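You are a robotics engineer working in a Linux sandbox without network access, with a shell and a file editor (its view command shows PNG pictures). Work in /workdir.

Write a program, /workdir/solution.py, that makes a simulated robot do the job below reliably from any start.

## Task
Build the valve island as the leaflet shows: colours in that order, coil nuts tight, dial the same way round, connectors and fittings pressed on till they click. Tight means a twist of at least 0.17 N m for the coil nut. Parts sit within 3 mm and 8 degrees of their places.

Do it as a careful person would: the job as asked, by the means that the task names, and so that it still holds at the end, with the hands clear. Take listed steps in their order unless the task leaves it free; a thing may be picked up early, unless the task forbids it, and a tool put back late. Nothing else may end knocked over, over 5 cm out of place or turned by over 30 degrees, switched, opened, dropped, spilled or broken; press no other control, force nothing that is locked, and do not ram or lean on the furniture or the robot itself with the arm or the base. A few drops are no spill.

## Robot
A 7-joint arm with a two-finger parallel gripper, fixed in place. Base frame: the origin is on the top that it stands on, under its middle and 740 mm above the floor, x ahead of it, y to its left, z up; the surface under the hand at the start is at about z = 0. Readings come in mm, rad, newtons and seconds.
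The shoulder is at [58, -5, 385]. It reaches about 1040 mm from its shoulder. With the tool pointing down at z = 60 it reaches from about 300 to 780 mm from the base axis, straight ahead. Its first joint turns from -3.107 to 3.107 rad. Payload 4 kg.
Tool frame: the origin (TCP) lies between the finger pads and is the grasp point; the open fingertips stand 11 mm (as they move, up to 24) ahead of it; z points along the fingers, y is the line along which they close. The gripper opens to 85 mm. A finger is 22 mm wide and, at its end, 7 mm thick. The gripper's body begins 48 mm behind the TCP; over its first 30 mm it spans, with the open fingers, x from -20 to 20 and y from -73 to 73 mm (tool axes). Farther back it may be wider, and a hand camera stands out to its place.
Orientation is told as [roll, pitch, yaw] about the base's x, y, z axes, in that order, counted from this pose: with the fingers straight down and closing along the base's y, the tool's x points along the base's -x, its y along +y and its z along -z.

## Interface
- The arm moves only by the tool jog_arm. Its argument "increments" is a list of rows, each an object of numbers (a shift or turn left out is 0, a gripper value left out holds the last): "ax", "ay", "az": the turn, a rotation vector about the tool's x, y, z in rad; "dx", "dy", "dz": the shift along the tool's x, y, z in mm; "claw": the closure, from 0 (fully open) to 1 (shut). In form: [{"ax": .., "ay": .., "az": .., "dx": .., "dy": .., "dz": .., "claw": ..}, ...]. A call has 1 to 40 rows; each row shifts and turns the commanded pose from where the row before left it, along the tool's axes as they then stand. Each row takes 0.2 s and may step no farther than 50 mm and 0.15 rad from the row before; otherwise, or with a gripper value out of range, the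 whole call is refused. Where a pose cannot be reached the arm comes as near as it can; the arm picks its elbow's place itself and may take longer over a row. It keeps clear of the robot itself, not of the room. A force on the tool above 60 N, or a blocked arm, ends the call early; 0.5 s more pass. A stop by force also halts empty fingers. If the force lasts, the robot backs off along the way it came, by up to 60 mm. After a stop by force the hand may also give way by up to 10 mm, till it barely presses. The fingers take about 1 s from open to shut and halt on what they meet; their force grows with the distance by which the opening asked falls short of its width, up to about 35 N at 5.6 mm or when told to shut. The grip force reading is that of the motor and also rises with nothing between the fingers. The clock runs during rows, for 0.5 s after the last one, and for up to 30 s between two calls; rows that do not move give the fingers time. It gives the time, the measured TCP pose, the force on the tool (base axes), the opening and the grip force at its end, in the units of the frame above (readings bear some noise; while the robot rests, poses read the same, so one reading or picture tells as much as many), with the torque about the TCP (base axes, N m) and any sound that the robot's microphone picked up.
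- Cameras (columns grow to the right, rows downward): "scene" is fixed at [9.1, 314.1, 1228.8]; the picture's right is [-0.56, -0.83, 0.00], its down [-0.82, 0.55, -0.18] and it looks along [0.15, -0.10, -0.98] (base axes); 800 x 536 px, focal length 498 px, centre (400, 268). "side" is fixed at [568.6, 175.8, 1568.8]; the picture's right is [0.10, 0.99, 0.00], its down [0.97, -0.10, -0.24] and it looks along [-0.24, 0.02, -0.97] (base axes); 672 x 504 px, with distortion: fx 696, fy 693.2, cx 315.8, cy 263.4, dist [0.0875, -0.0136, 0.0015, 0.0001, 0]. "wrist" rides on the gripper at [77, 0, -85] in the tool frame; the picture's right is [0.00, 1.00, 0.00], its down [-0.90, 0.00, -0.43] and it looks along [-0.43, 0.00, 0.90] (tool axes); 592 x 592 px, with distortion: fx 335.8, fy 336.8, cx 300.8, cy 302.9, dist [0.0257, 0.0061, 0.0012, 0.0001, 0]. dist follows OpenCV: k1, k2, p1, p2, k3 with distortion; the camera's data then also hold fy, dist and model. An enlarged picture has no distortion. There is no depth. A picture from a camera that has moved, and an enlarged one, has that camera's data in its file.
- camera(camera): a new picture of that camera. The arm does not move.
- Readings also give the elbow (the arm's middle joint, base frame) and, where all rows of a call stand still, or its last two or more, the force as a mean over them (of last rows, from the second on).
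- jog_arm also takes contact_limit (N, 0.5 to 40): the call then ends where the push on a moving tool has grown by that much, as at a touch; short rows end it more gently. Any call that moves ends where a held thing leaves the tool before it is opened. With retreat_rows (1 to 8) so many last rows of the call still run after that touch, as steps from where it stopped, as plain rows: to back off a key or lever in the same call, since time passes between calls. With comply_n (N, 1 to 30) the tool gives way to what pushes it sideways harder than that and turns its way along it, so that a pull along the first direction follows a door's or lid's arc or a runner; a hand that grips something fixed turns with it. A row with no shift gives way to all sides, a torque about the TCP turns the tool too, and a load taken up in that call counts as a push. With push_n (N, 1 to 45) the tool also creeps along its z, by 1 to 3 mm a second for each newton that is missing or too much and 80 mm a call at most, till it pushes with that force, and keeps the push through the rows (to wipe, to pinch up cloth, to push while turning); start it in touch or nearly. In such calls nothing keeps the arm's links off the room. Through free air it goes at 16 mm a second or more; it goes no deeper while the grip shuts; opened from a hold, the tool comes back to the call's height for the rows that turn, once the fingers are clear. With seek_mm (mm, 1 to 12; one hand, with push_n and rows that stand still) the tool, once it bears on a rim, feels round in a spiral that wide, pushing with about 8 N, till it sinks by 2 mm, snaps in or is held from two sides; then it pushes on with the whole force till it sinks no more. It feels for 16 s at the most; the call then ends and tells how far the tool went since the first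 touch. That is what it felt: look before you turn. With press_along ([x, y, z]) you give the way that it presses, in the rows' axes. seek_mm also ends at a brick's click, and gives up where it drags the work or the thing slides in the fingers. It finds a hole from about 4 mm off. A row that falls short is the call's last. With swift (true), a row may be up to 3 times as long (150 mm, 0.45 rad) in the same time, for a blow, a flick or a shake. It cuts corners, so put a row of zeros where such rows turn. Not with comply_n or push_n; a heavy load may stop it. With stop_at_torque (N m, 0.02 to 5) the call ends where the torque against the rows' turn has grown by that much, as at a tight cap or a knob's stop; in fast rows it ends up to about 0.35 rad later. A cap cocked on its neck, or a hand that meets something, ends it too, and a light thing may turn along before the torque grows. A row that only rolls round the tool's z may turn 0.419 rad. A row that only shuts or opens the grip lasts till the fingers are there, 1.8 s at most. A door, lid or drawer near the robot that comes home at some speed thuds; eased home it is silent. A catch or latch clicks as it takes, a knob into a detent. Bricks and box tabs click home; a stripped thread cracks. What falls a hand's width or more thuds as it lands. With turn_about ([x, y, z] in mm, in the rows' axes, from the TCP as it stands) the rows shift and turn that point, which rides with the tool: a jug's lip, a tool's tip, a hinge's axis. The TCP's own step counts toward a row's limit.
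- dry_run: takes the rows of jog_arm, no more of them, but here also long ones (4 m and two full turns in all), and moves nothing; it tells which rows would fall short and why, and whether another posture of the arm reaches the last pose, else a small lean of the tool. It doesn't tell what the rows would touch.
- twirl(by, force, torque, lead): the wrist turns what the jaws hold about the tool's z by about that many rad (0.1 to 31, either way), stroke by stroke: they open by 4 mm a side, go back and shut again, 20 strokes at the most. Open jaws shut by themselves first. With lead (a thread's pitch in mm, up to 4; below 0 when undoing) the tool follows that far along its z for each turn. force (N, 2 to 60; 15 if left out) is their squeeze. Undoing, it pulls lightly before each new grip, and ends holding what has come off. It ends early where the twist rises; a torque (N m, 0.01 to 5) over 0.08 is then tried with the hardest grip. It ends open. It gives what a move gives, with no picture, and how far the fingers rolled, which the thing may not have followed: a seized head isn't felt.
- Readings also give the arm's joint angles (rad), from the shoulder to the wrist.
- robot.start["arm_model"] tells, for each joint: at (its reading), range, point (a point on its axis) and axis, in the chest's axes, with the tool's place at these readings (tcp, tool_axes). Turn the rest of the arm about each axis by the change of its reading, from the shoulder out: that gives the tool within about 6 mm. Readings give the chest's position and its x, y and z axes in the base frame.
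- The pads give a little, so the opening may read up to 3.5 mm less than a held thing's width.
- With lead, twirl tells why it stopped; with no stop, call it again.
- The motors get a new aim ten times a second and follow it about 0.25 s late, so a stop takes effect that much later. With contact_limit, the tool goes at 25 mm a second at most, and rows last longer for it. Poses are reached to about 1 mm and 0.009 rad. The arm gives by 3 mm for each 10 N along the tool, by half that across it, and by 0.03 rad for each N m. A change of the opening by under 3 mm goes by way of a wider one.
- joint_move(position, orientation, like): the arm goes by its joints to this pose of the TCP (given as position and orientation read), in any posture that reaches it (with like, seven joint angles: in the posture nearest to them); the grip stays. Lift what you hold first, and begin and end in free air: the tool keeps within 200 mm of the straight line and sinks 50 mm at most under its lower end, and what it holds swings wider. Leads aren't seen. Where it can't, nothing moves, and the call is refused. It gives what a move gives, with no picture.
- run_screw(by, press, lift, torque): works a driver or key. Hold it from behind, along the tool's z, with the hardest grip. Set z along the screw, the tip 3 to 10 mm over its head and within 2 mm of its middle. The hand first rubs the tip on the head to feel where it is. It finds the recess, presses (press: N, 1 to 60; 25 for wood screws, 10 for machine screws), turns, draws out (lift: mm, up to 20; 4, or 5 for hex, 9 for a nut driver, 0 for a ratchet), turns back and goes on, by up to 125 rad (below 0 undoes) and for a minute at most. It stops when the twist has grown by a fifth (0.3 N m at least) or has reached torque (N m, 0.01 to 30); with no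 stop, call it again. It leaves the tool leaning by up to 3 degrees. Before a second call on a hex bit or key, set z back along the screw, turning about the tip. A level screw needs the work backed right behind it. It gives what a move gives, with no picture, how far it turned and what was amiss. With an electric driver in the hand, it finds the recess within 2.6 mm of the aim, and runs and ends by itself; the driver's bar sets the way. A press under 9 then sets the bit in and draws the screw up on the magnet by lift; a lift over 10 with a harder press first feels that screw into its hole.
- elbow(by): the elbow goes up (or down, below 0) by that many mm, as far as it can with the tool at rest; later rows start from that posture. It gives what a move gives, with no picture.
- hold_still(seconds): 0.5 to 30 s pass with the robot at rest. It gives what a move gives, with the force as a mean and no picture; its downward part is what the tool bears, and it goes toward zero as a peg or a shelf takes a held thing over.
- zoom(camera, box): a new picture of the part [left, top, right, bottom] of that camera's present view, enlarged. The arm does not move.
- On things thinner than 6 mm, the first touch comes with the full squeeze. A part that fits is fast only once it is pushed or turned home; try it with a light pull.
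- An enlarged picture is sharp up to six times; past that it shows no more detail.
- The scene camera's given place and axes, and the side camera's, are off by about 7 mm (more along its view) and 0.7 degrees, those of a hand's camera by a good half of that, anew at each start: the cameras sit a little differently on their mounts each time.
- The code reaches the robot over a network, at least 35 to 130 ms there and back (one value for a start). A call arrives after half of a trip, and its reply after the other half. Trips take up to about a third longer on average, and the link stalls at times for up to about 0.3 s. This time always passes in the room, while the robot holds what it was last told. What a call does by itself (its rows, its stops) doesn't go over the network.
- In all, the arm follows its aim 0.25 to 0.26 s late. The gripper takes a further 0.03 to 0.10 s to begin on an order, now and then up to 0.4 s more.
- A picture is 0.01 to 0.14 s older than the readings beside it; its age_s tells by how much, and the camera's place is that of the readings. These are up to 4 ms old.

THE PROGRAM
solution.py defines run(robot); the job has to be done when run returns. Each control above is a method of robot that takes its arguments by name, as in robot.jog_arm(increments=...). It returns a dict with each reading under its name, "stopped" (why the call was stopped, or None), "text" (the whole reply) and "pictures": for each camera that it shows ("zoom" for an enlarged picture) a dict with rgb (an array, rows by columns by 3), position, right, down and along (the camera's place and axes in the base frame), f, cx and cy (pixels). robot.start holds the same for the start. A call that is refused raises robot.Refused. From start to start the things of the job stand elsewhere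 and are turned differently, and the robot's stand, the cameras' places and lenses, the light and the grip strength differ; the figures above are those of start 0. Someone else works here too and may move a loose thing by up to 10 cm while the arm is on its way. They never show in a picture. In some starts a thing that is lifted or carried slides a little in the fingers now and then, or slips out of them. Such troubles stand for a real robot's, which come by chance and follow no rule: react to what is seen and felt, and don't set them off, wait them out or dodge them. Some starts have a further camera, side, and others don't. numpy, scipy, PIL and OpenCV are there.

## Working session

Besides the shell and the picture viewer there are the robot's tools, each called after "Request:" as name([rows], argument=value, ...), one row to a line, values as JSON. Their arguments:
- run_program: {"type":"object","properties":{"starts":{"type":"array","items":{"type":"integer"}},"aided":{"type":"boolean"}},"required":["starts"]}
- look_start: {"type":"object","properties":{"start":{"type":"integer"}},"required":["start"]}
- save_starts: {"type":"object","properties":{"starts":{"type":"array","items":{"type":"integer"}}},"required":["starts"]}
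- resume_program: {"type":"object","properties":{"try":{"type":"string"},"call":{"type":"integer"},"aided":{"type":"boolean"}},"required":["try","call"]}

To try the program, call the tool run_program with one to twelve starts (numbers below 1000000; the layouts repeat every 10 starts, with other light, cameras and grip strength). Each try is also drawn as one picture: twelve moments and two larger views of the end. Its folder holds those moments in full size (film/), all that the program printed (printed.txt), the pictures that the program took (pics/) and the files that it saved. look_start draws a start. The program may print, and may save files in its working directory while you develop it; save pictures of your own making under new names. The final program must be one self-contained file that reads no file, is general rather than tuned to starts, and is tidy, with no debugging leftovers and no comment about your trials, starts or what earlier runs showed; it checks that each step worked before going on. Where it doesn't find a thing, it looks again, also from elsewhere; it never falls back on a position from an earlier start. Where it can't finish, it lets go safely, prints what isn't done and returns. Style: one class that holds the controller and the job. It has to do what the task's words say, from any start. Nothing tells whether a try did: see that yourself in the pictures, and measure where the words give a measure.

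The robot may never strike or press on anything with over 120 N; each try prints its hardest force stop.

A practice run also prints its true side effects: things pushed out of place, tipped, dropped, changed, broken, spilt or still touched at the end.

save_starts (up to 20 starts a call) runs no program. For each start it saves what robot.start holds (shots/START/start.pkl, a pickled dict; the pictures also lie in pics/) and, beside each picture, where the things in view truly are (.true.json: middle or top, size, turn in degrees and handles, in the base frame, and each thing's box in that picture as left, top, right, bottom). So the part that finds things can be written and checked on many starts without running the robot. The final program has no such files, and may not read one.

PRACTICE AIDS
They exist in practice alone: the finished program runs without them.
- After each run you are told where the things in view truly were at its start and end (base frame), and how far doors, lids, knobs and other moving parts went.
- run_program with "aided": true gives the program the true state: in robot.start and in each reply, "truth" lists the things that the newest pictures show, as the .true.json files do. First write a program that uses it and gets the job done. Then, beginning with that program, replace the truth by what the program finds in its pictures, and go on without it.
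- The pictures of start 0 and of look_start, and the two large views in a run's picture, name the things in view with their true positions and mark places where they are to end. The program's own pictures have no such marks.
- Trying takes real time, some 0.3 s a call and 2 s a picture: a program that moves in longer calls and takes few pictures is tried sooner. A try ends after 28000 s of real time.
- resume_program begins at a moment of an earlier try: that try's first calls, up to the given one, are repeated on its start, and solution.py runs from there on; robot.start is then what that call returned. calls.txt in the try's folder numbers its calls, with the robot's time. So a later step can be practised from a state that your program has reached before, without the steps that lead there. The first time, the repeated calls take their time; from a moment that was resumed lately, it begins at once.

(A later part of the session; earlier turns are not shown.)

```bash
cd /workdir; cat dev/p3.py
```

```text
# ---------------------------------------------------------------- the controller and the job

HOVER = 60.0                            # how far from a part the hand stops for a look
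APPROACH = 18.0                         # how far over a stud, plug or nipple a part is brought
PICK_PLAY, LEAVE_PLAY = 13.0, 8.0       # how much wider than the part the fingers open
GOOD_MATCH = 0.5                        # the share of a part's edges that a picture has to show
TWISTS = 0.28, 0.22, 0.19               # N m for a coil nut; the lesser ones serve if the fingers slip round it first
HARDEST_PRESS = 21.0                    # N
UNSEEN = box((-200, 900), (-900, 900), (0, 280))
# Side, distance and turn of the hand from which the manifold's ports are sighted.
SIGHTINGS = [((-0.4, 0.2, 1), 230, 2.4), ((0.1, -0.6, 1), 200, 1.6), ((0, -0.2, 1), 290, 0.8), ((0.5, 0, 1), 200, 0),
             ((0, 0, 1), 190, 0), ((0.2, 0.3, 1), 290, -0.8), ((0.1, 0.6, 1), 200, -1.6), ((-0.1, 0, 1), 250, -2.2)]
PAGE_SIDE = (-0.45, 0, 0.9)             # whence the leaflet is looked at
# Places within easy reach where a part might be set down.
HANDY_SPOTS = np.array([SHOULDER * (1, 1, 0) + radius * np.array([np.cos(bearing), np.sin(bearing), 0])
                        for radius in (400, 440, 360, 480, 520) for bearing in np.arange(-13, 13) * 0.1])


class ValveIslandBuilder:
    """Every step raises RuntimeError, with the reason, if it did not work."""

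    def __init__(self, robot):
        self.robot, self.reading = robot, robot.start
        self.lens = robot.start["pictures"]["wrist"]
        self.mount = inv(self.pose) @ frame(*[self.lens[key] for key in ("right", "down", "along", "position")])
        self.arm = arm_of(robot.start)
        self.aim = self.pose            # the pose that the arm was last told to take
        self.island = None
        self.unseen, self.leaflet, self.walls = [UNSEEN], [], []
        self.mounted = []               # the solids of the manifold and of the parts on it
        self.things = []                # what lies loose
        self.on_table = np.zeros(len(HANDY_SPOTS), bool)
        self.load = None                # the held part, its width and its pose in the tool frame
        self.fall = None                # the stretch of the way on which a part has left the fingers
        self.fallen = set()             # the names of parts that may not stand upright

    # ------------------------------------------------------------ moving

    @property
    def pose(self):
        pose = shift(*self.reading["position"])
        pose[:3, :3] = Rotation.from_euler("xyz", self.reading["orientation"]).as_matrix()
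        return pose @ DOWN

    @property
    def gap(self):
        return self.reading["finger_gap"]

    @property
    def fixtures(self):
        return STAND + self.leaflet + self.walls + self.mounted

    def obstacles(self, without=None):
        return self.fixtures + self.unseen + [solid for thing in self.things if thing is not without for solid in thing.solids]

    def check_load(self):
        """Notes where a part has left the fingers, so that it is looked for there."""
        if self.load is None:
            return
        if self.gap < 6 or "left the" in (self.reading["stopped"] or ""):
            self.lose(self.load.name, self.load.last_at)
        self.load.last_at = self.pose[:3, 3]

    def lose(self, name, last_at):
        self.load, self.fall = None, (last_at, self.pose[:3, 3])
        self.fallen.add(name)
        self.open_to(max(self.gap, PARTS[name[0]].width) + LEAVE_PLAY)
        raise RuntimeError("it slipped out of the fingers")

    def glide(self, goal, step=20, **options):
        """Goes straight to a tool pose near by. False if the arm stopped on the way."""
        poses = straight(self.aim, goal, step)
        steps = [inv(a) @ b for a, b in zip([self.aim] + poses, poses)]
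        rows = [dict(zip(("dx", "dy", "dz", "ax", "ay", "az"), map(float, [*step[:3, 3], *rotvec(step)]))) for step in steps]
        for first in range(0, len(rows), 40):
            self.reading = self.robot.jog_arm(increments=rows[first:first + 40], **options)
            self.aim = self.pose if self.reading["stopped"] else poses[min(first + 40, len(poses)) - 1]
            self.check_load()
            if self.reading["stopped"]:
                return False
        return True

    def rest(self):
        self.reading = self.robot.hold_still(seconds=0.5)
        self.check_load()

    def open_to(self, gap):
        if abs(gap - self.gap) > 1.5:
            self.reading = self.robot.jog_arm(increments=[{"claw": float(np.clip(1 - gap / FULLY_OPEN, 0, 1))}])

    def room_at(self, pose, solids, gap=None):
        """How far the hand and its load would be from the table and from solids."""
        points = hand_points(round(gap or self.gap), False)
        if self.load is not None:
            points = np.vstack([points, carry(self.load.held, self.load.part.points)])
        points = carry(pose, points)
        return min(clearance(points, solids), points[:, 2].min())

    def raised(self, joints, height):
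        """A posture like the given one with the tool lifted to a height, as a list of one or none."""
        pose = tool_at(self.arm, joints)[0]
        outward = pose[:2, 3] - HAND_LENGTH * pose[:2, 2] - SHOULDER[:2]
        for out in (0, 12, 30, -30, 60, 100) if pose[2, 3] < height - 15 else ():
            lifted = posture_for(self.arm, shift(*outward / norm(outward) * out, height - pose[2, 3]) @ pose, joints)
            if lifted is not None:
                return [lifted]
        return []

    def ways_to(self, goal):
        """The postures of each free way to a tool pose, the lowest way first."""
        solids, first, last = self.obstacles(), np.array(self.reading["joint angles"]), posture_for(self.arm, goal)
        ends = [(pose, self.room_at(pose, solids) - 3) for pose in (self.pose, goal)]
        mast_margin = 18 if clear_of_mast(first, self.pose, 20) else -LINK_RADIUS

        def free(start, end, margin):
            for joints in np.linspace(start, end, int(np.abs(end - start).max() / 0.06) + 3)[1:]:
                pose = tool_at(self.arm, joints)[0]
                needed = min(margin, *[room + 0.15 * apart(pose, at)[0] for at, room in ends])
                if not clear_of_mast(joints, pose, mast_margin) or self.room_at(pose, solids) < needed:
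                    return False
            return True

        heights = (0, 90, 130, 170, 210, 260, 320, 380) if last is not None else ()
        for margin, detour, height in product((24, 9), (False, True), heights):
            stops = [first, *self.raised(first, height), *self.raised(last, height), last]
            if detour:
                bearing = np.clip((first[0] + last[0]) / 2, -1.2, 0.7)
                middle = self.raised(upright_posture(over_table(bearing, 360, 60)), max(height, 90))
                stops = [first, *self.raised(first, height), *middle, *self.raised(last, height), last]
            if all(free(start, end, margin) for start, end in zip(stops, stops[1:])):
                yield [joints for start, end in zip(stops, stops[1:])
                       for joints in np.linspace(start, end, int(np.abs(end - start)[:4].max() / 1.1) + 2)[1:]]

    def travel(self, goal):
        """Goes to a tool pose through free air, with the elbow up."""
        for refusals in range(4):
            way = next(islice(self.ways_to(goal), 2 * refusals, None), None)
            if way is None:
                break
            try:
                for joints in way:
                    self.swing_to(goal if joints is way[-1] else tool_at(self.arm, joints)[0], joints)
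                return
            except self.robot.Refused:
                continue
        raise RuntimeError("there is no free way for the arm")

    def swing_to(self, pose, joints):
        angles = Rotation.from_matrix((pose @ DOWN)[:3, :3]).as_euler("xyz")
        self.reading = self.robot.joint_move(position=pose[:3, 3].tolist(), orientation=angles.tolist(), like=joints.tolist())
        stopped = self.reading["stopped"] or np.greater(apart(self.pose, pose), (6, 0.05)).any()
        self.aim = self.pose if stopped else pose
        self.check_load()
        if stopped:
            raise RuntimeError("the arm was stopped on its way")

    # ------------------------------------------------------------ seeing

    def picture(self):
        return view_of(self.robot.camera(camera="wrist")["pictures"]["wrist"], self.pose, self.mount, self.screens())

    def close_up(self, point, radius):
        """An enlarged view of what lies within a radius of a point."""
        local = carry(inv(self.pose @ self.mount), point)
        middle = cv2.projectPoints(local, np.zeros(3), np.zeros(3), lens_of(self.lens),
                                   np.array(self.lens.get("dist", np.zeros(5)), float))[0].ravel()
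        size = np.array(self.lens["rgb"].shape[1::-1])
        half = np.clip(radius * self.lens["f"] * norm(local) / local[2] ** 2, size.min() / 12, size.min() / 2)
        middle = np.clip(middle, half, size - half)
        reply = self.robot.zoom(camera="wrist", box=[int(edge) for edge in np.r_[middle - half, middle + half]])
        return view_of(reply["pictures"]["zoom"], self.pose, self.mount, self.screens())

    def view_on(self, part, pose):
        """A close view of a part, once the arm is at rest."""
        self.rest()
        return self.close_up(carry(pose, part.middle), part.radius + 9)

    def screens(self):
        """All that may hide a loose thing from the camera."""
        return [moved(solid, self.pose) for solid in fingers(self.gap) + HAND_BODY[:1]] + self.fixtures

    def look_at(self, target, span, side=(0, 0, 1), twist=0.0):
        """Brings the camera to a distance from a target, as nearly on the given side of it as the room allows."""
        solids, options = self.obstacles(), []
        side = np.divide(side, norm(side))
        facing = shift(*target) @ turn(z=np.arctan2(side[1], side[0])) @ turn(y=np.arccos(side[2]))
        slants = [(0, 0)] + [(slant, bearing) for slant in (0.15, 0.3, 0.5, 0.7) for bearing in np.arange(8) * pi / 4]
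        for (slant, bearing), roll, aside, farther in product(slants, np.arange(16) * pi / 8, (0, 0.3), (1, 1.4)):
            eye = facing @ turn(slant * np.cos(bearing), slant * np.sin(bearing)) @ shift(z=span * farther)
            pose = eye @ turn(z=roll) @ DOWN @ turn(x=-aside) @ inv(self.mount)
            joints = upright_posture(pose) if pose[2, 2] < -0.6 else None
            if joints is not None and joints[1] > 0.15 and 0.5 < joints[3] < 2.45 and abs(joints[6]) < 2.7:
                options.append((slant + 0.15 * aside + 0.6 * (farther - 1) + 0.05 * abs(joints[6] - twist), pose, eye[:3, 3]))
        blinds = [solid for solid in self.fixtures if distance(solid, target) > 0]
        for _, pose, eye in sorted(options, key=lambda option: option[0])[:400]:
            if (not hidden(blinds, np.array([target]), eye).any() and self.room_at(pose, solids, FULLY_OPEN) > 20
                    and next(self.ways_to(pose), None) is not None):
                self.travel(pose)
                self.open_to(FULLY_OPEN)
                return self.rest()
        raise RuntimeError("there is no place to look from")

    def find_walls(self, view):
        """Takes all beyond the table's edges for wall."""
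        free = open_table(view)
        edges = table_edges(view, beside_table(view, free)[0], free) if free.any() else ()
        walls = [box((far, far + 400), (-1500, 1500), (-20, 1500), turn(z=bearing)) for bearing, far in edges]
        self.walls += walls
        view.screens += walls
        self.things = [thing for thing in self.things if clearance(thing.spot[None], walls) > 0]

    def scan(self, view):
        """Brings the list of loose things up to date."""
        free = open_table(view)
        if free.mean() < 0.02:
            return
        colour, differs = beside_table(view, free)
        bare = cv2.erode((free & ~differs).astype(np.uint8), np.ones((7, 7), np.uint8), borderValue=0)
        self.on_table |= sample(bare, project(view, HANDY_SPOTS[None]))[0] > 0
        self.things = [thing for thing in self.things if not sample(bare, project(view, thing.spot[None, None]))[0, 0]]
        for thing in self.things:
            thing.blur *= 1.03
        for new in find_things(view, colour, differs, free):
            rivals = [old for old in self.things if norm(old.spot - new.spot) < 22 or distance(new.solids[0], old.spot) < 0]
            if all(new.blur < old.blur for old in rivals):
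                self.forget(*rivals)
                self.things.append(new)

    def forget(self, *things):
        self.things = [known for known in self.things if not any(known is thing for thing in things)]

    # ------------------------------------------------------------ planning a hold

    def room_along(self, start, end, gap, solids):
        """The room round the hand on a straight way, or None if the arm cannot go it."""
        poses = [start] + straight(start, end, 12)
        if any(upright_posture(pose) is None for pose in poses):
            return None
        points, room = hand_points(round(min(gap, FULLY_OPEN))), 8
        for pose in poses:
            room = clearance(carry(pose, points), solids, room)
            if room < 1.5:
                return None
        postures = [posture_for(self.arm, pose) for pose in (start, end, poses[len(poses) // 2])]
        return None if any(joints is None for joints in postures) else room

    def best_way_round(self, pose, ways, hold, width, solids, rise=None):
        """Cost and tool pose of the best way to take a part at a pose with a hold, or to lower it there; or None."""
        options = []
        for way in ways:
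            tool = shift(*pose[:3, 3]) @ turn(z=way) @ shift(*-pose[:3, 3]) @ pose @ hold
            joints = upright_posture(tool)
            if joints is not None and carry(tool, hand_points(round(width), False))[:, 2].min() > 1.5:
                strain = 0.02 * abs(joints[6]) + 0.3 * max(abs(joints[6]) - 2.5, 0) + 10 * max(joints[3] - 2.49, 0)
                options.append((strain + 0.5 * max(0.7 - joints[3], 0), tool))
        best = None
        for strain, tool in sorted(options, key=lambda option: option[0]):
            if best is not None and strain > best[0]:
                break
            above = tool @ shift(z=-HOVER) if rise is None else shift(z=rise) @ tool
            room = self.room_along(tool, above, width + (PICK_PLAY if rise is None else LEAVE_PLAY), solids)
            if room is not None and (best is None or strain + 0.04 * (8 - room) < best[0]):
                best = strain + 0.04 * (8 - room), tool
        return best

    def seating(self, part, seat, hold, solids):
        """Cost and tool pose of the best way to bring a part into its seat with a hold, or None."""
        if tilt_of(hold @ DOWN) > part.lean:
            return None
        return self.best_way_round(seat, part.alike, hold, part.width, solids, max(part.entry + APPROACH, 50))

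    def plan_hold(self, part, thing, seat, later=()):
        """The tool's poses to pick a thing up and to put it straight into its seat, or None."""
        holds = [(abs(lean) + 0.1 * rank + 0.03 * abs(wrap(way - pi)), hold_of(part, tip, way, lean))
                 for (rank, tip), way, lean in product(enumerate(part.tips), part.grips, np.arange(-8, 9) * 0.04)]
        best, solids = (np.inf, None), self.obstacles(thing)
        for cost, hold in sorted(holds, key=lambda option: option[0]):
            if cost > best[0] or tilt_of(thing.pose) > 0.2:
                break
            put = self.seating(part, seat, hold, solids)
            take = put and self.best_way_round(thing.pose, part.alike, hold, part.width, [*solids, *later])
            if take and cost + put[0] + take[0] < best[0]:
                best = cost + put[0] + take[0], (take[1], put[1])
        return best[1]

    def handy_spots(self, part, source, solids):
        """Free spots within easy reach, apart from the one that a part comes from; the near and roomy ones first."""
        rooms = [clearance(spot[None] + [[0, 0, 15], [0, 0, 90]], solids, 110) for spot in HANDY_SPOTS]
        spots = [(norm(spot - source) - 6 * room, tuple(spot)) for spot, room, seen in zip(HANDY_SPOTS, rooms, self.on_table)
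                 if seen and room > part.radius + 28 and norm(spot - source) > 40]
        return [np.array(spot) for _, spot in sorted(spots)[:8]]

    def setting_down(self, spots, rest, hold, width, solids):
        """The tool's pose to set a part down on one of the spots, or None. On its side, it points away from the robot."""
        rest = shift(z=max(0, 2 - carry(rest @ hold, hand_points(round(width), False))[:, 2].min())) @ rest
        for spot in spots:
            ways = [way for way in ANY_WAY if (turn(z=way) @ rest)[:2, 2] @ (spot - SHOULDER)[:2] > -80]
            put = self.best_way_round(shift(*spot) @ rest, ways, hold, width, solids, 50)
            if put:
                return put[1]
        return None

    def plan_move(self, part, thing):
        """A way to pick a thing up and set it down more upright, or else handier: tool pose, width and rest; or None."""
        solids = self.obstacles(thing)
        spots = self.handy_spots(part, thing.spot, solids)
        for rest in sorted((rest for rest in part.rests if tilt_of(rest) < tilt_of(thing.pose) + 0.6), key=tilt_of):
            for hold, width, end in holds_for_moving(part, thing.pose, rest):
                if self.best_way_round(thing.pose, (0,), hold, width, solids) and self.setting_down(spots, end, hold, width, solids) is not None:
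                    return thing.pose @ hold, width, end
        return None
```

```bash
cd /workdir; cat dev/p4.py
```

```text
    # ------------------------------------------------------------ taking stock

    def find_island(self):
        for bearing, radius in ((0.3, 380), (-0.3, 380), (0, 420), (0.7, 400), (-0.7, 400), (1.2, 400), (-1.2, 400)):
            self.travel(over_table(bearing, radius))
            self.open_to(FULLY_OPEN)
            self.rest()
            self.island = find_manifold(self.picture())
            if self.island is not None:
                self.mounted = [moved(solid, self.island) for solid in MANIFOLD]
                return
        raise RuntimeError("the manifold is not to be seen")

    def sight_leaflet(self, foot):
        """The leaflet's frame, each time that it is seen from one of several places in front of its foot."""
        for along, twist in ((0, 2.6), (-110, 2.0), (110, -2.4), (0, 0)):
            self.look_at(carry(foot, (-20, along, 30)), 430, foot[:3, :3] @ PAGE_SIDE, twist)
            view = self.picture()
            view.screens = [solid for solid in view.screens if not any(solid is own for own in self.leaflet)]
            leaflet = find_leaflet(view, self.island)
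            if leaflet is not None:
                self.unseen, self.leaflet = [], [moved(solid, leaflet) for solid in LEAFLET_ROOM]
                yield leaflet

    def read_leaflet(self, foot):
        """The colours that the leaflet shows on the stations, and the fittings on the nipples."""
        for leaflet in self.sight_leaflet(foot):
            page = leaflet @ PAGE
            colours = read_colours(self.close_up(carry(page, DRAWN_BODIES.mean(0)), 62), page)
            self.look_at(carry(page, DRAWN_NIPPLES.mean(0) + (0, 0, 10)), 390, leaflet[:3, :3] @ PAGE_SIDE, self.reading["joint angles"][6])
            fittings = read_fittings(self.close_up(carry(page, DRAWN_NIPPLES.mean(0)), 55), page)
            log('leaflet', six(leaflet), colours, fittings)
            if colours and fittings:
                return colours, fittings
        raise RuntimeError("the leaflet cannot be read")

    def calibrate(self):
        """Sights the manifold's ports from all round, to fix its place and the camera's on the hand. False if they disagree."""
        ports, sightings = carry(self.island, PORTS), []
        for side, span, twist in SIGHTINGS:
            self.look_at(ports.mean(0), span, self.island[:3, :3] @ side, twist)
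            view = self.close_up(ports.mean(0), 95)
            for dot in black_dots(view, shift(z=DECK)):
                off = norm((ports - sight(view, dot, shift(z=DECK)))[:, :2], axis=1)
                if off.min() < 14:
                    sightings.append((view.tool, PORTS[off.argmin()], (dot - view.centre) / view.focal))

        def misses(change):
            mount, island = self.mount @ nudge(change[:6]), self.island @ flat(*change[6:])
            seen = [(carry(inv(tool @ mount) @ island, port), ray) for tool, port, ray in sightings]
            return np.concatenate([point[:2] - ray * point[2] for point, ray in seen] + [change[:6] * np.repeat((0.03, 15), 3)])

        fit = least_squares(misses, np.zeros(9), loss="soft_l1", f_scale=0.25, x_scale="jac")
        fit = least_squares(misses, fit.x, loss="cauchy", f_scale=0.4, x_scale="jac")
        log('calibrated', len(sightings), fit.x[:3], fit.x[3:6] * 1000, six(self.island @ flat(*fit.x[6:])), np.median(np.abs(fit.fun)))
        if len({tuple(port) for _, port, _ in sightings}) < len(PORTS) or np.median(np.abs(fit.fun)) > 0.3:
            return False
        self.mount, self.island = self.mount @ nudge(fit.x[:6]), self.island @ flat(*fit.x[6:])
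        self.mounted = [moved(solid, self.island) for solid in MANIFOLD]
        return True

    def survey(self, offset=0.0):
        """Looks over the whole table, first toward the robot and then farther out."""
        inner = [over_table(bearing + offset, 380) for bearing in (1.3, 0.8, 0.25, -0.3, -0.85, -1.4)]
        outer = [over_table(bearing + offset, 470) @ turn(y=0.45) for bearing in (-1.3, -0.7, 0.1, 0.7, 1.3)]
        for pose in inner + outer:
            if self.room_at(pose, self.fixtures, FULLY_OPEN) > 20 and next(self.ways_to(pose), None) is not None:
                self.travel(pose)
                self.open_to(FULLY_OPEN)
                self.rest()
                view = self.picture()
                self.find_walls(view)
                self.scan(view)

    def take_stock(self):
        """Finds the manifold, the leaflet and the loose parts. Gives the job's steps: each part's name and seat."""
        self.glide(shift(z=max(0, 350 - self.pose[2, 3])) @ self.aim, 40)
        self.find_island()
        foot = next(self.sight_leaflet(self.island @ shift(210, -150)), None)
        if foot is None:
            raise RuntimeError("the leaflet is not to be seen")
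        if not (self.calibrate() or self.calibrate()):
            raise RuntimeError("the manifold's ports are not where they should be")
        colours, fittings = self.read_leaflet(foot)
        self.survey()
        log('walls', [wall.frame[:2, 3] for wall in self.walls])
        steps = [(("body", colour), shift(0, y, DECK)) for colour, y in zip(colours, STATIONS)]
        steps += [((kind, None), shift(x, y, DECK + z)) for kind, x, z in STACK for y in STATIONS]
        steps += [((kind, None), shift(*nipple) @ turn(z=yaw)) for wanted in ("silencer", "cap", "gauge")
                  for (kind, yaw), nipple in zip(fittings, NIPPLES) if kind == wanted]
        return [(name, self.island @ seat) for name, seat in steps]

    # ------------------------------------------------------------ fetching a part

    def inspect(self, name, spot, side=(0, 0, 1)):
        """The thing near a spot, with its pose, if a close look proves it to be the named part."""
        self.look_at(spot, 230, side)
        self.scan(self.picture())
        part, near = PARTS[name[0]], [thing for thing in self.things if norm(thing.spot - spot) < 30]
        thing = min(near, key=lambda thing: thing.unlike[name], default=None)
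        if thing is None or thing.unlike[name] > 6 + 9 * (name in self.fallen) or thing.name[1] not in (None, name[1]):
            return None
        views = [self.close_up(thing.spot, part.radius + 14)]
        pose, share = locate(part, thing.spot, views, part.rests[0])
        log('located', name, six(pose), round(share, 2), round(thing.unlike[name], 1)); note(self, views[0], part, pose, 'a', share, thing)
        if share < GOOD_MATCH or name in self.fallen:
            sides = [pose[:3, :3] @ (x, y, 1.1) for x, y in ((0, 1), (0, -1), (-0.7, 0.7), (-0.7, -0.7))]
            side = max(sides, key=lambda side: clearance(thing.spot + np.outer((70, 120, 170), side), self.fixtures, 100))
            self.look_at(thing.spot, 200, side, self.reading["joint angles"][6])
            views.append(self.close_up(thing.spot, part.radius + 14))
            pose, share = locate_fallen(part, thing.spot, views)
            log('lying', six(pose), round(tilt_of(pose), 2), round(share, 2)); note(self, views[1], part, pose, 'e', share, thing)
        if share < GOOD_MATCH:
            return None
        self.forget(thing)
        self.things.append(thing_at(name, pose))
        return self.things[-1]

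    def look_round_fall(self):
        """Looks along the stretch on which a part has left the fingers."""
        (start, end), self.fall = self.fall, None
        for x, y, _ in np.linspace(end, start, 3 + int(norm(end - start) / 200))[1:-1]:
            self.look_at(np.array([x, y, 130]), 220)
            self.scan(self.picture())

    def find(self, name):
        """A loose part of that name. Each round of the search is less choosy and looks from other places."""
        if self.fall is not None:
            self.look_round_fall()
        for search, side in enumerate(((0, 0, 1), (0.3, 0.2, 1), (-0.1, -0.35, 1), (0, 0, 1))):
            if search:
                self.survey((0.25, -0.25, 0.1)[search - 1])
            tried = []
            while guesses := [thing for thing in self.things if thing.unlike[name] < 3 + search
                              and all(norm(thing.spot - spot) > 12 for spot in tried)]:
                tried.append(min(guesses, key=lambda thing: max(thing.unlike[name], 1.5) + norm(thing.spot - self.pose[:3, 3]) / 1000).spot)
                thing = self.inspect(name, tried[-1], side)
                if thing is not None:
                    return thing
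        raise RuntimeError("it is not to be found")

    def confirm(self, part, pose, within):
        """The pose of a loose part, if it is still about where it was seen."""
        view = self.view_on(part, pose)
        seen, share = refit(part, pose, [view])
        log('confirm', six(inv(pose) @ seen), round(share, 2)); note(self, view, part, seen, 'b', share)
        if share < 0.4 or apart(pose, seen)[0] > within:
            raise RuntimeError("it is no longer where it was seen")
        return seen

    def pick(self, thing, take, width, rest):
        part, hold = PARTS[thing.name[0]], inv(thing.pose) @ take
        self.open_to(width + PICK_PLAY)
        self.travel(take @ shift(z=-HOVER))
        pose = self.confirm(part, thing.pose, 6)
        take = pose @ hold
        try:
            if not self.glide(take, 5, contact_limit=5):
                raise RuntimeError("the fingers met something on the way down")
            pose = self.confirm(part, pose, 3)
            self.open_to(0)
            if abs(self.gap - width) > 4.5:
                self.open_to(width + PICK_PLAY)
                raise RuntimeError("the fingers did not close on it")
            self.forget(thing)
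            self.load = Rec(name=thing.name, part=part, width=width, held=inv(self.pose) @ pose, rest=rest,
                            source=thing.spot, last_at=self.pose[:3, 3])
        finally:
            self.glide(take @ shift(z=-HOVER), 12)

    def check_hold(self):
        """Looks at the held part and notes how it lies in the fingers now."""
        part, view = self.load.part, self.view_on(self.load.part, self.pose @ self.load.held)
        pose, pivot = self.pose @ self.load.held, self.pose @ shift(*carry(self.load.held, self.load.part.middle))
        best, most = fit_edges(part, pose, [view], pivot, (1, 0.5, 0.05, 0.01, 0.02, 0.01))
        slides = [pivot @ shift(x, 0, z) @ turn(y=tilt) @ inv(pivot) @ pose
                  for x, z, tilt in product((0, -4, 4), (0, 5, 10), (0, -0.25, 0.25))]
        slid, share = best_fits([fit_edges(part, start, [view], pivot, (5, 0.5, 5, 0.01, 0.2, 0.01)) for start in slides], 1)[0]
        log('in hand', six(inv(pose) @ best), round(most, 2), 'wide', six(inv(pose) @ slid), round(share, 2), 'gap', self.gap)
        if share > most + (0.06 if most < 0.75 else 0.12):
            best, most = slid, share
        note(self, view, part, best, 'c', most)
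        self.load.held = inv(self.pose) @ best
        return most > 0.4

    def let_go(self, width):
        self.load = None
        self.open_to(width + LEAVE_PLAY)
        self.glide(shift(z=50) @ self.aim, 15)

    def set_aside(self):
        """Sets the held part down on a free spot of the table."""
        load, solids = self.load, self.obstacles()
        spots = self.handy_spots(load.part, load.source, solids)
        for _ in range(3):
            before = load.held
            as_held = resting(load.part, self.pose @ load.held)
            puts = (self.setting_down(spots, rest, inv(load.held), load.width, solids) for rest in (load.rest, as_held))
            put = next((put for put in puts if put is not None), None)
            if put is None:
                raise RuntimeError("there is no room to set it down")
            self.travel(shift(z=40) @ put)
            if not self.check_hold():
                self.fallen.add(load.name)
            if np.less(apart(before, load.held), (3, 0.06)).all():
                break
        self.glide(shift(z=-6) @ put, 2, contact_limit=3)
        self.things.append(thing_at(load.name, self.pose @ load.held))
        self.let_go(load.width)

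    def move_aside(self, thing):
        plan = self.plan_move(PARTS[thing.name[0]], thing)
        if plan is None:
            raise RuntimeError("the hand cannot get at it")
        log('move', six(plan[0] @ DOWN), 'lean', round(tilt_of(plan[0] @ DOWN), 2), 'width', plan[1], 'to tilt', round(tilt_of(plan[2]), 2))
        if tilt_of(thing.pose) > 0.2:
            self.fallen.add(thing.name)
        self.pick(thing, *plan)
        self.set_aside()

    def fetch(self, name, seat):
        """Picks a part up so that it can go into its seat, after moving it if it lies awkwardly."""
        part = PARTS[name[0]]
        for _ in range(7):
            thing = self.find(name)
            plan = self.plan_hold(part, thing, seat)
            if plan is not None:
                take, put = plan
                log('take', six(take @ DOWN), 'hold', six(inv(thing.pose) @ take @ DOWN))
                self.pick(thing, take, part.width, part.rests[0])
                self.load.put, self.load.planned = put, inv(take) @ thing.pose
                return
            self.move_aside(thing)
        raise RuntimeError("the hand cannot get hold of it")

    def make_room(self, steps):
        """Moves away the parts that the hand could no longer pick up once the island has grown beside them."""
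        finished, seats = [moved(solid, seat) for name, seat in steps for solid in PARTS[name[0]].solids], dict(steps)
        for seen in [thing for thing in self.things if clearance(thing.spot[None] + [0, 0, 50], finished, 100) < 100]:
            try:
                thing = self.inspect(seen.name, seen.spot)
                if thing is not None and self.plan_hold(PARTS[thing.name[0]], thing, seats[thing.name], finished) is None:
                    self.move_aside(thing)
            except RuntimeError as trouble:
                print(f"{title(seen.name)}: {trouble}")
                self.free_hand()

    # ------------------------------------------------------------ mounting a part

    def line_up(self, seat):
        """Brings the held part over its seat. Gives the tool's pose for the part seated."""
        load, part = self.load, self.load.part
        for looks in range(4):
            if np.greater(apart(load.planned, load.held), (3, 0.06)).any():
                put = self.seating(part, seat, inv(load.held), self.obstacles())
                if put is None:
                    break
                load.put, load.planned = put[1], load.held
            goal = load.put if part is PARTS["nut"] else load.put @ load.planned @ inv(load.held)
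            goal = shift(*(seat - goal @ load.held)[:3, 3]) @ goal
            above = shift(z=part.entry + APPROACH) @ goal
            if np.greater(apart(self.aim, above), (4, 0.06)).any():
                self.travel(above)
            elif looks:
                return goal
            if not self.check_hold():
                break
        raise RuntimeError("it lies badly in the fingers")

    def height_over(self, goal):
        return self.pose[2, 3] - goal[2, 3]

    def slide_on(self, goal):
        """Lowers a part over the stud and the pin. True if it went all the way."""
        self.glide(shift(z=-2) @ goal, 3, contact_limit=9)
        return self.height_over(goal) < 1.5

    def stroke(self, centred, reach, gap, twist):
        """Takes a new grip on a nut and turns it on. True if the twist rose to the given one."""
        self.open_to(PARTS["nut"].width + LEAVE_PLAY)
        self.glide(centred @ turn(z=-reach), 2)
        self.open_to(gap)
        if self.gap < PARTS["nut"].width - 2.5:
            self.lose(("nut", None), self.pose[:3, 3])
        self.glide(centred @ turn(z=reach), stop_at_torque=twist)
        return "torque grew" in (self.reading["stopped"] or "")

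    def screw_on(self, goal):
        """Starts a nut on its thread, runs it down with a light grip and tightens it. False if it missed the thread."""
        self.glide(shift(z=4) @ goal, 1, contact_limit=4)
        if self.height_over(goal) > 8.8:
            return False
        nut, stud = self.load.part, shift(*(goal @ self.load.held)[:3, 3])
        for _ in range(3):
            self.glide(stud @ flat(0, 0, -0.3, -0.2) @ inv(stud) @ self.aim)
        self.load, centred = None, stud @ hold_of(nut, nut.tips[0], yaw_of(goal @ DOWN), 0)
        for strokes in range(24):
            if self.stroke(centred, 1.2, nut.width - 4, 0.08):
                break
        log('strokes', strokes)
        if not any(self.stroke(centred, 0.6, 0, twist) for twist in TWISTS):
            self.let_go(nut.width)
            raise RuntimeError("it does not come tight")
        return True

    def clicked(self):
        return "snap" in self.reading["text"] or "click" in self.reading["text"]

    def press_on(self, goal):
        """Presses a connector or a fitting on, feeling for the socket if it lands on the rim. True if it clicked."""
        self.glide(shift(z=-1) @ goal, 2, contact_limit=4)
        if self.height_over(goal) > 11.5:
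            return False
        if self.height_over(goal) > 6.8:
            self.reading = self.robot.jog_arm(increments=[{}] * 3, push_n=14, seek_mm=4, press_along=(-self.pose[2, :3]).tolist())
            self.aim = self.pose
            self.check_load()
            if not self.clicked():
                self.glide(shift(*(self.pose - goal)[:3, 3]) @ goal)
        for _ in range(14):
            if self.clicked():
                log('click', self.height_over(goal), self.reading['force'])
                self.glide(self.pose, 2)
                return True
            if self.reading["force"][2] > HARDEST_PRESS:
                break
            self.glide(shift(z=-1.2) @ self.aim)
        return False

    def seated(self, name, seat):
        """Whether a close look, or a second one from above, shows a part in its seat."""
        part = PARTS[name[0]]
        for again in (False, True):
            if again:
                self.look_at(carry(seat, part.middle) + (0, 0, part.radius), 170, self.island[:3, :3] @ (-0.6, 0, 1))
            view = self.view_on(part, seat)
            pose, share = fit_edges(part, seat, [view], seat, (0.1, 0.1, 5, 0, 0, 0.1 * (len(part.alike) == 1)))
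            log('seated', six(inv(seat) @ pose), round(share, 2)); note(self, view, part, pose, 'd', share)
            if share > 0.4 and np.less(apart(pose, seat), (2.5, 0.1)).all():
                return True
        return False

    def install(self, name, seat):
        """Brings the held part into its seat, makes it fast and lets go of it."""
        part = PARTS[name[0]]
        fasten = {"body": self.slide_on, "coil": self.slide_on, "nut": self.screw_on}.get(name[0], self.press_on)
        for aside in ((0, 0), (0, 0), (1, 0), (-1, 0), (0, 1), (0, -1)):
            goal = shift(*aside) @ self.line_up(seat)
            self.glide(shift(z=part.entry + 3) @ goal, 5, contact_limit=6)
            log('over', six(inv(goal) @ self.pose))
            done = fasten(goal)
            log('fastened', done, round(self.height_over(goal), 1), self.reading['force'])
            if done:
                break
            self.glide(shift(z=part.entry + APPROACH) @ goal, 4)
        else:
            raise RuntimeError("it does not go into its seat")
        self.let_go(part.width)
        if not self.seated(name, seat):
            raise RuntimeError("it is not seen in its seat")
        self.mounted += [moved(solid, seat) for solid in part.solids]

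    def mount_part(self, name, seat):
        """Fetches and installs a part, and begins anew if that goes wrong."""
        for tries_left in reversed(range(10)):
            try:
                self.fetch(name, seat)
                return self.install(name, seat)
            except RuntimeError as trouble:
                print(f"{title(name)}: {trouble}")
                if not tries_left:
                    raise
            self.free_hand()

    def free_hand(self):
        """Sets down what the hand holds, unless it leaves the fingers before."""
        try:
            if self.load is not None:
                self.set_aside()
        except RuntimeError:
            if self.load is not None:
                raise

    def build(self):
        steps = None
        try:
            steps = self.take_stock()
            self.make_room(steps)
            while steps:
                log('=====', steps[0][0], self.reading['time'], round(time.time() - T0))
                self.mount_part(*steps[0])
                steps.pop(0)
            print("The valve island is built.")
        except (RuntimeError, self.robot.Refused) as trouble:
            left = "all parts" if steps is None else ", ".join(title(name) for name, _ in steps)
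            print(f"Stopped: {trouble}. Not mounted: {left}.")
        try:
            self.free_hand()
            self.travel(over_table(-0.6, 400))
        except (RuntimeError, self.robot.Refused) as trouble:
            print(f"The hand stays where it is: {trouble}.")
```

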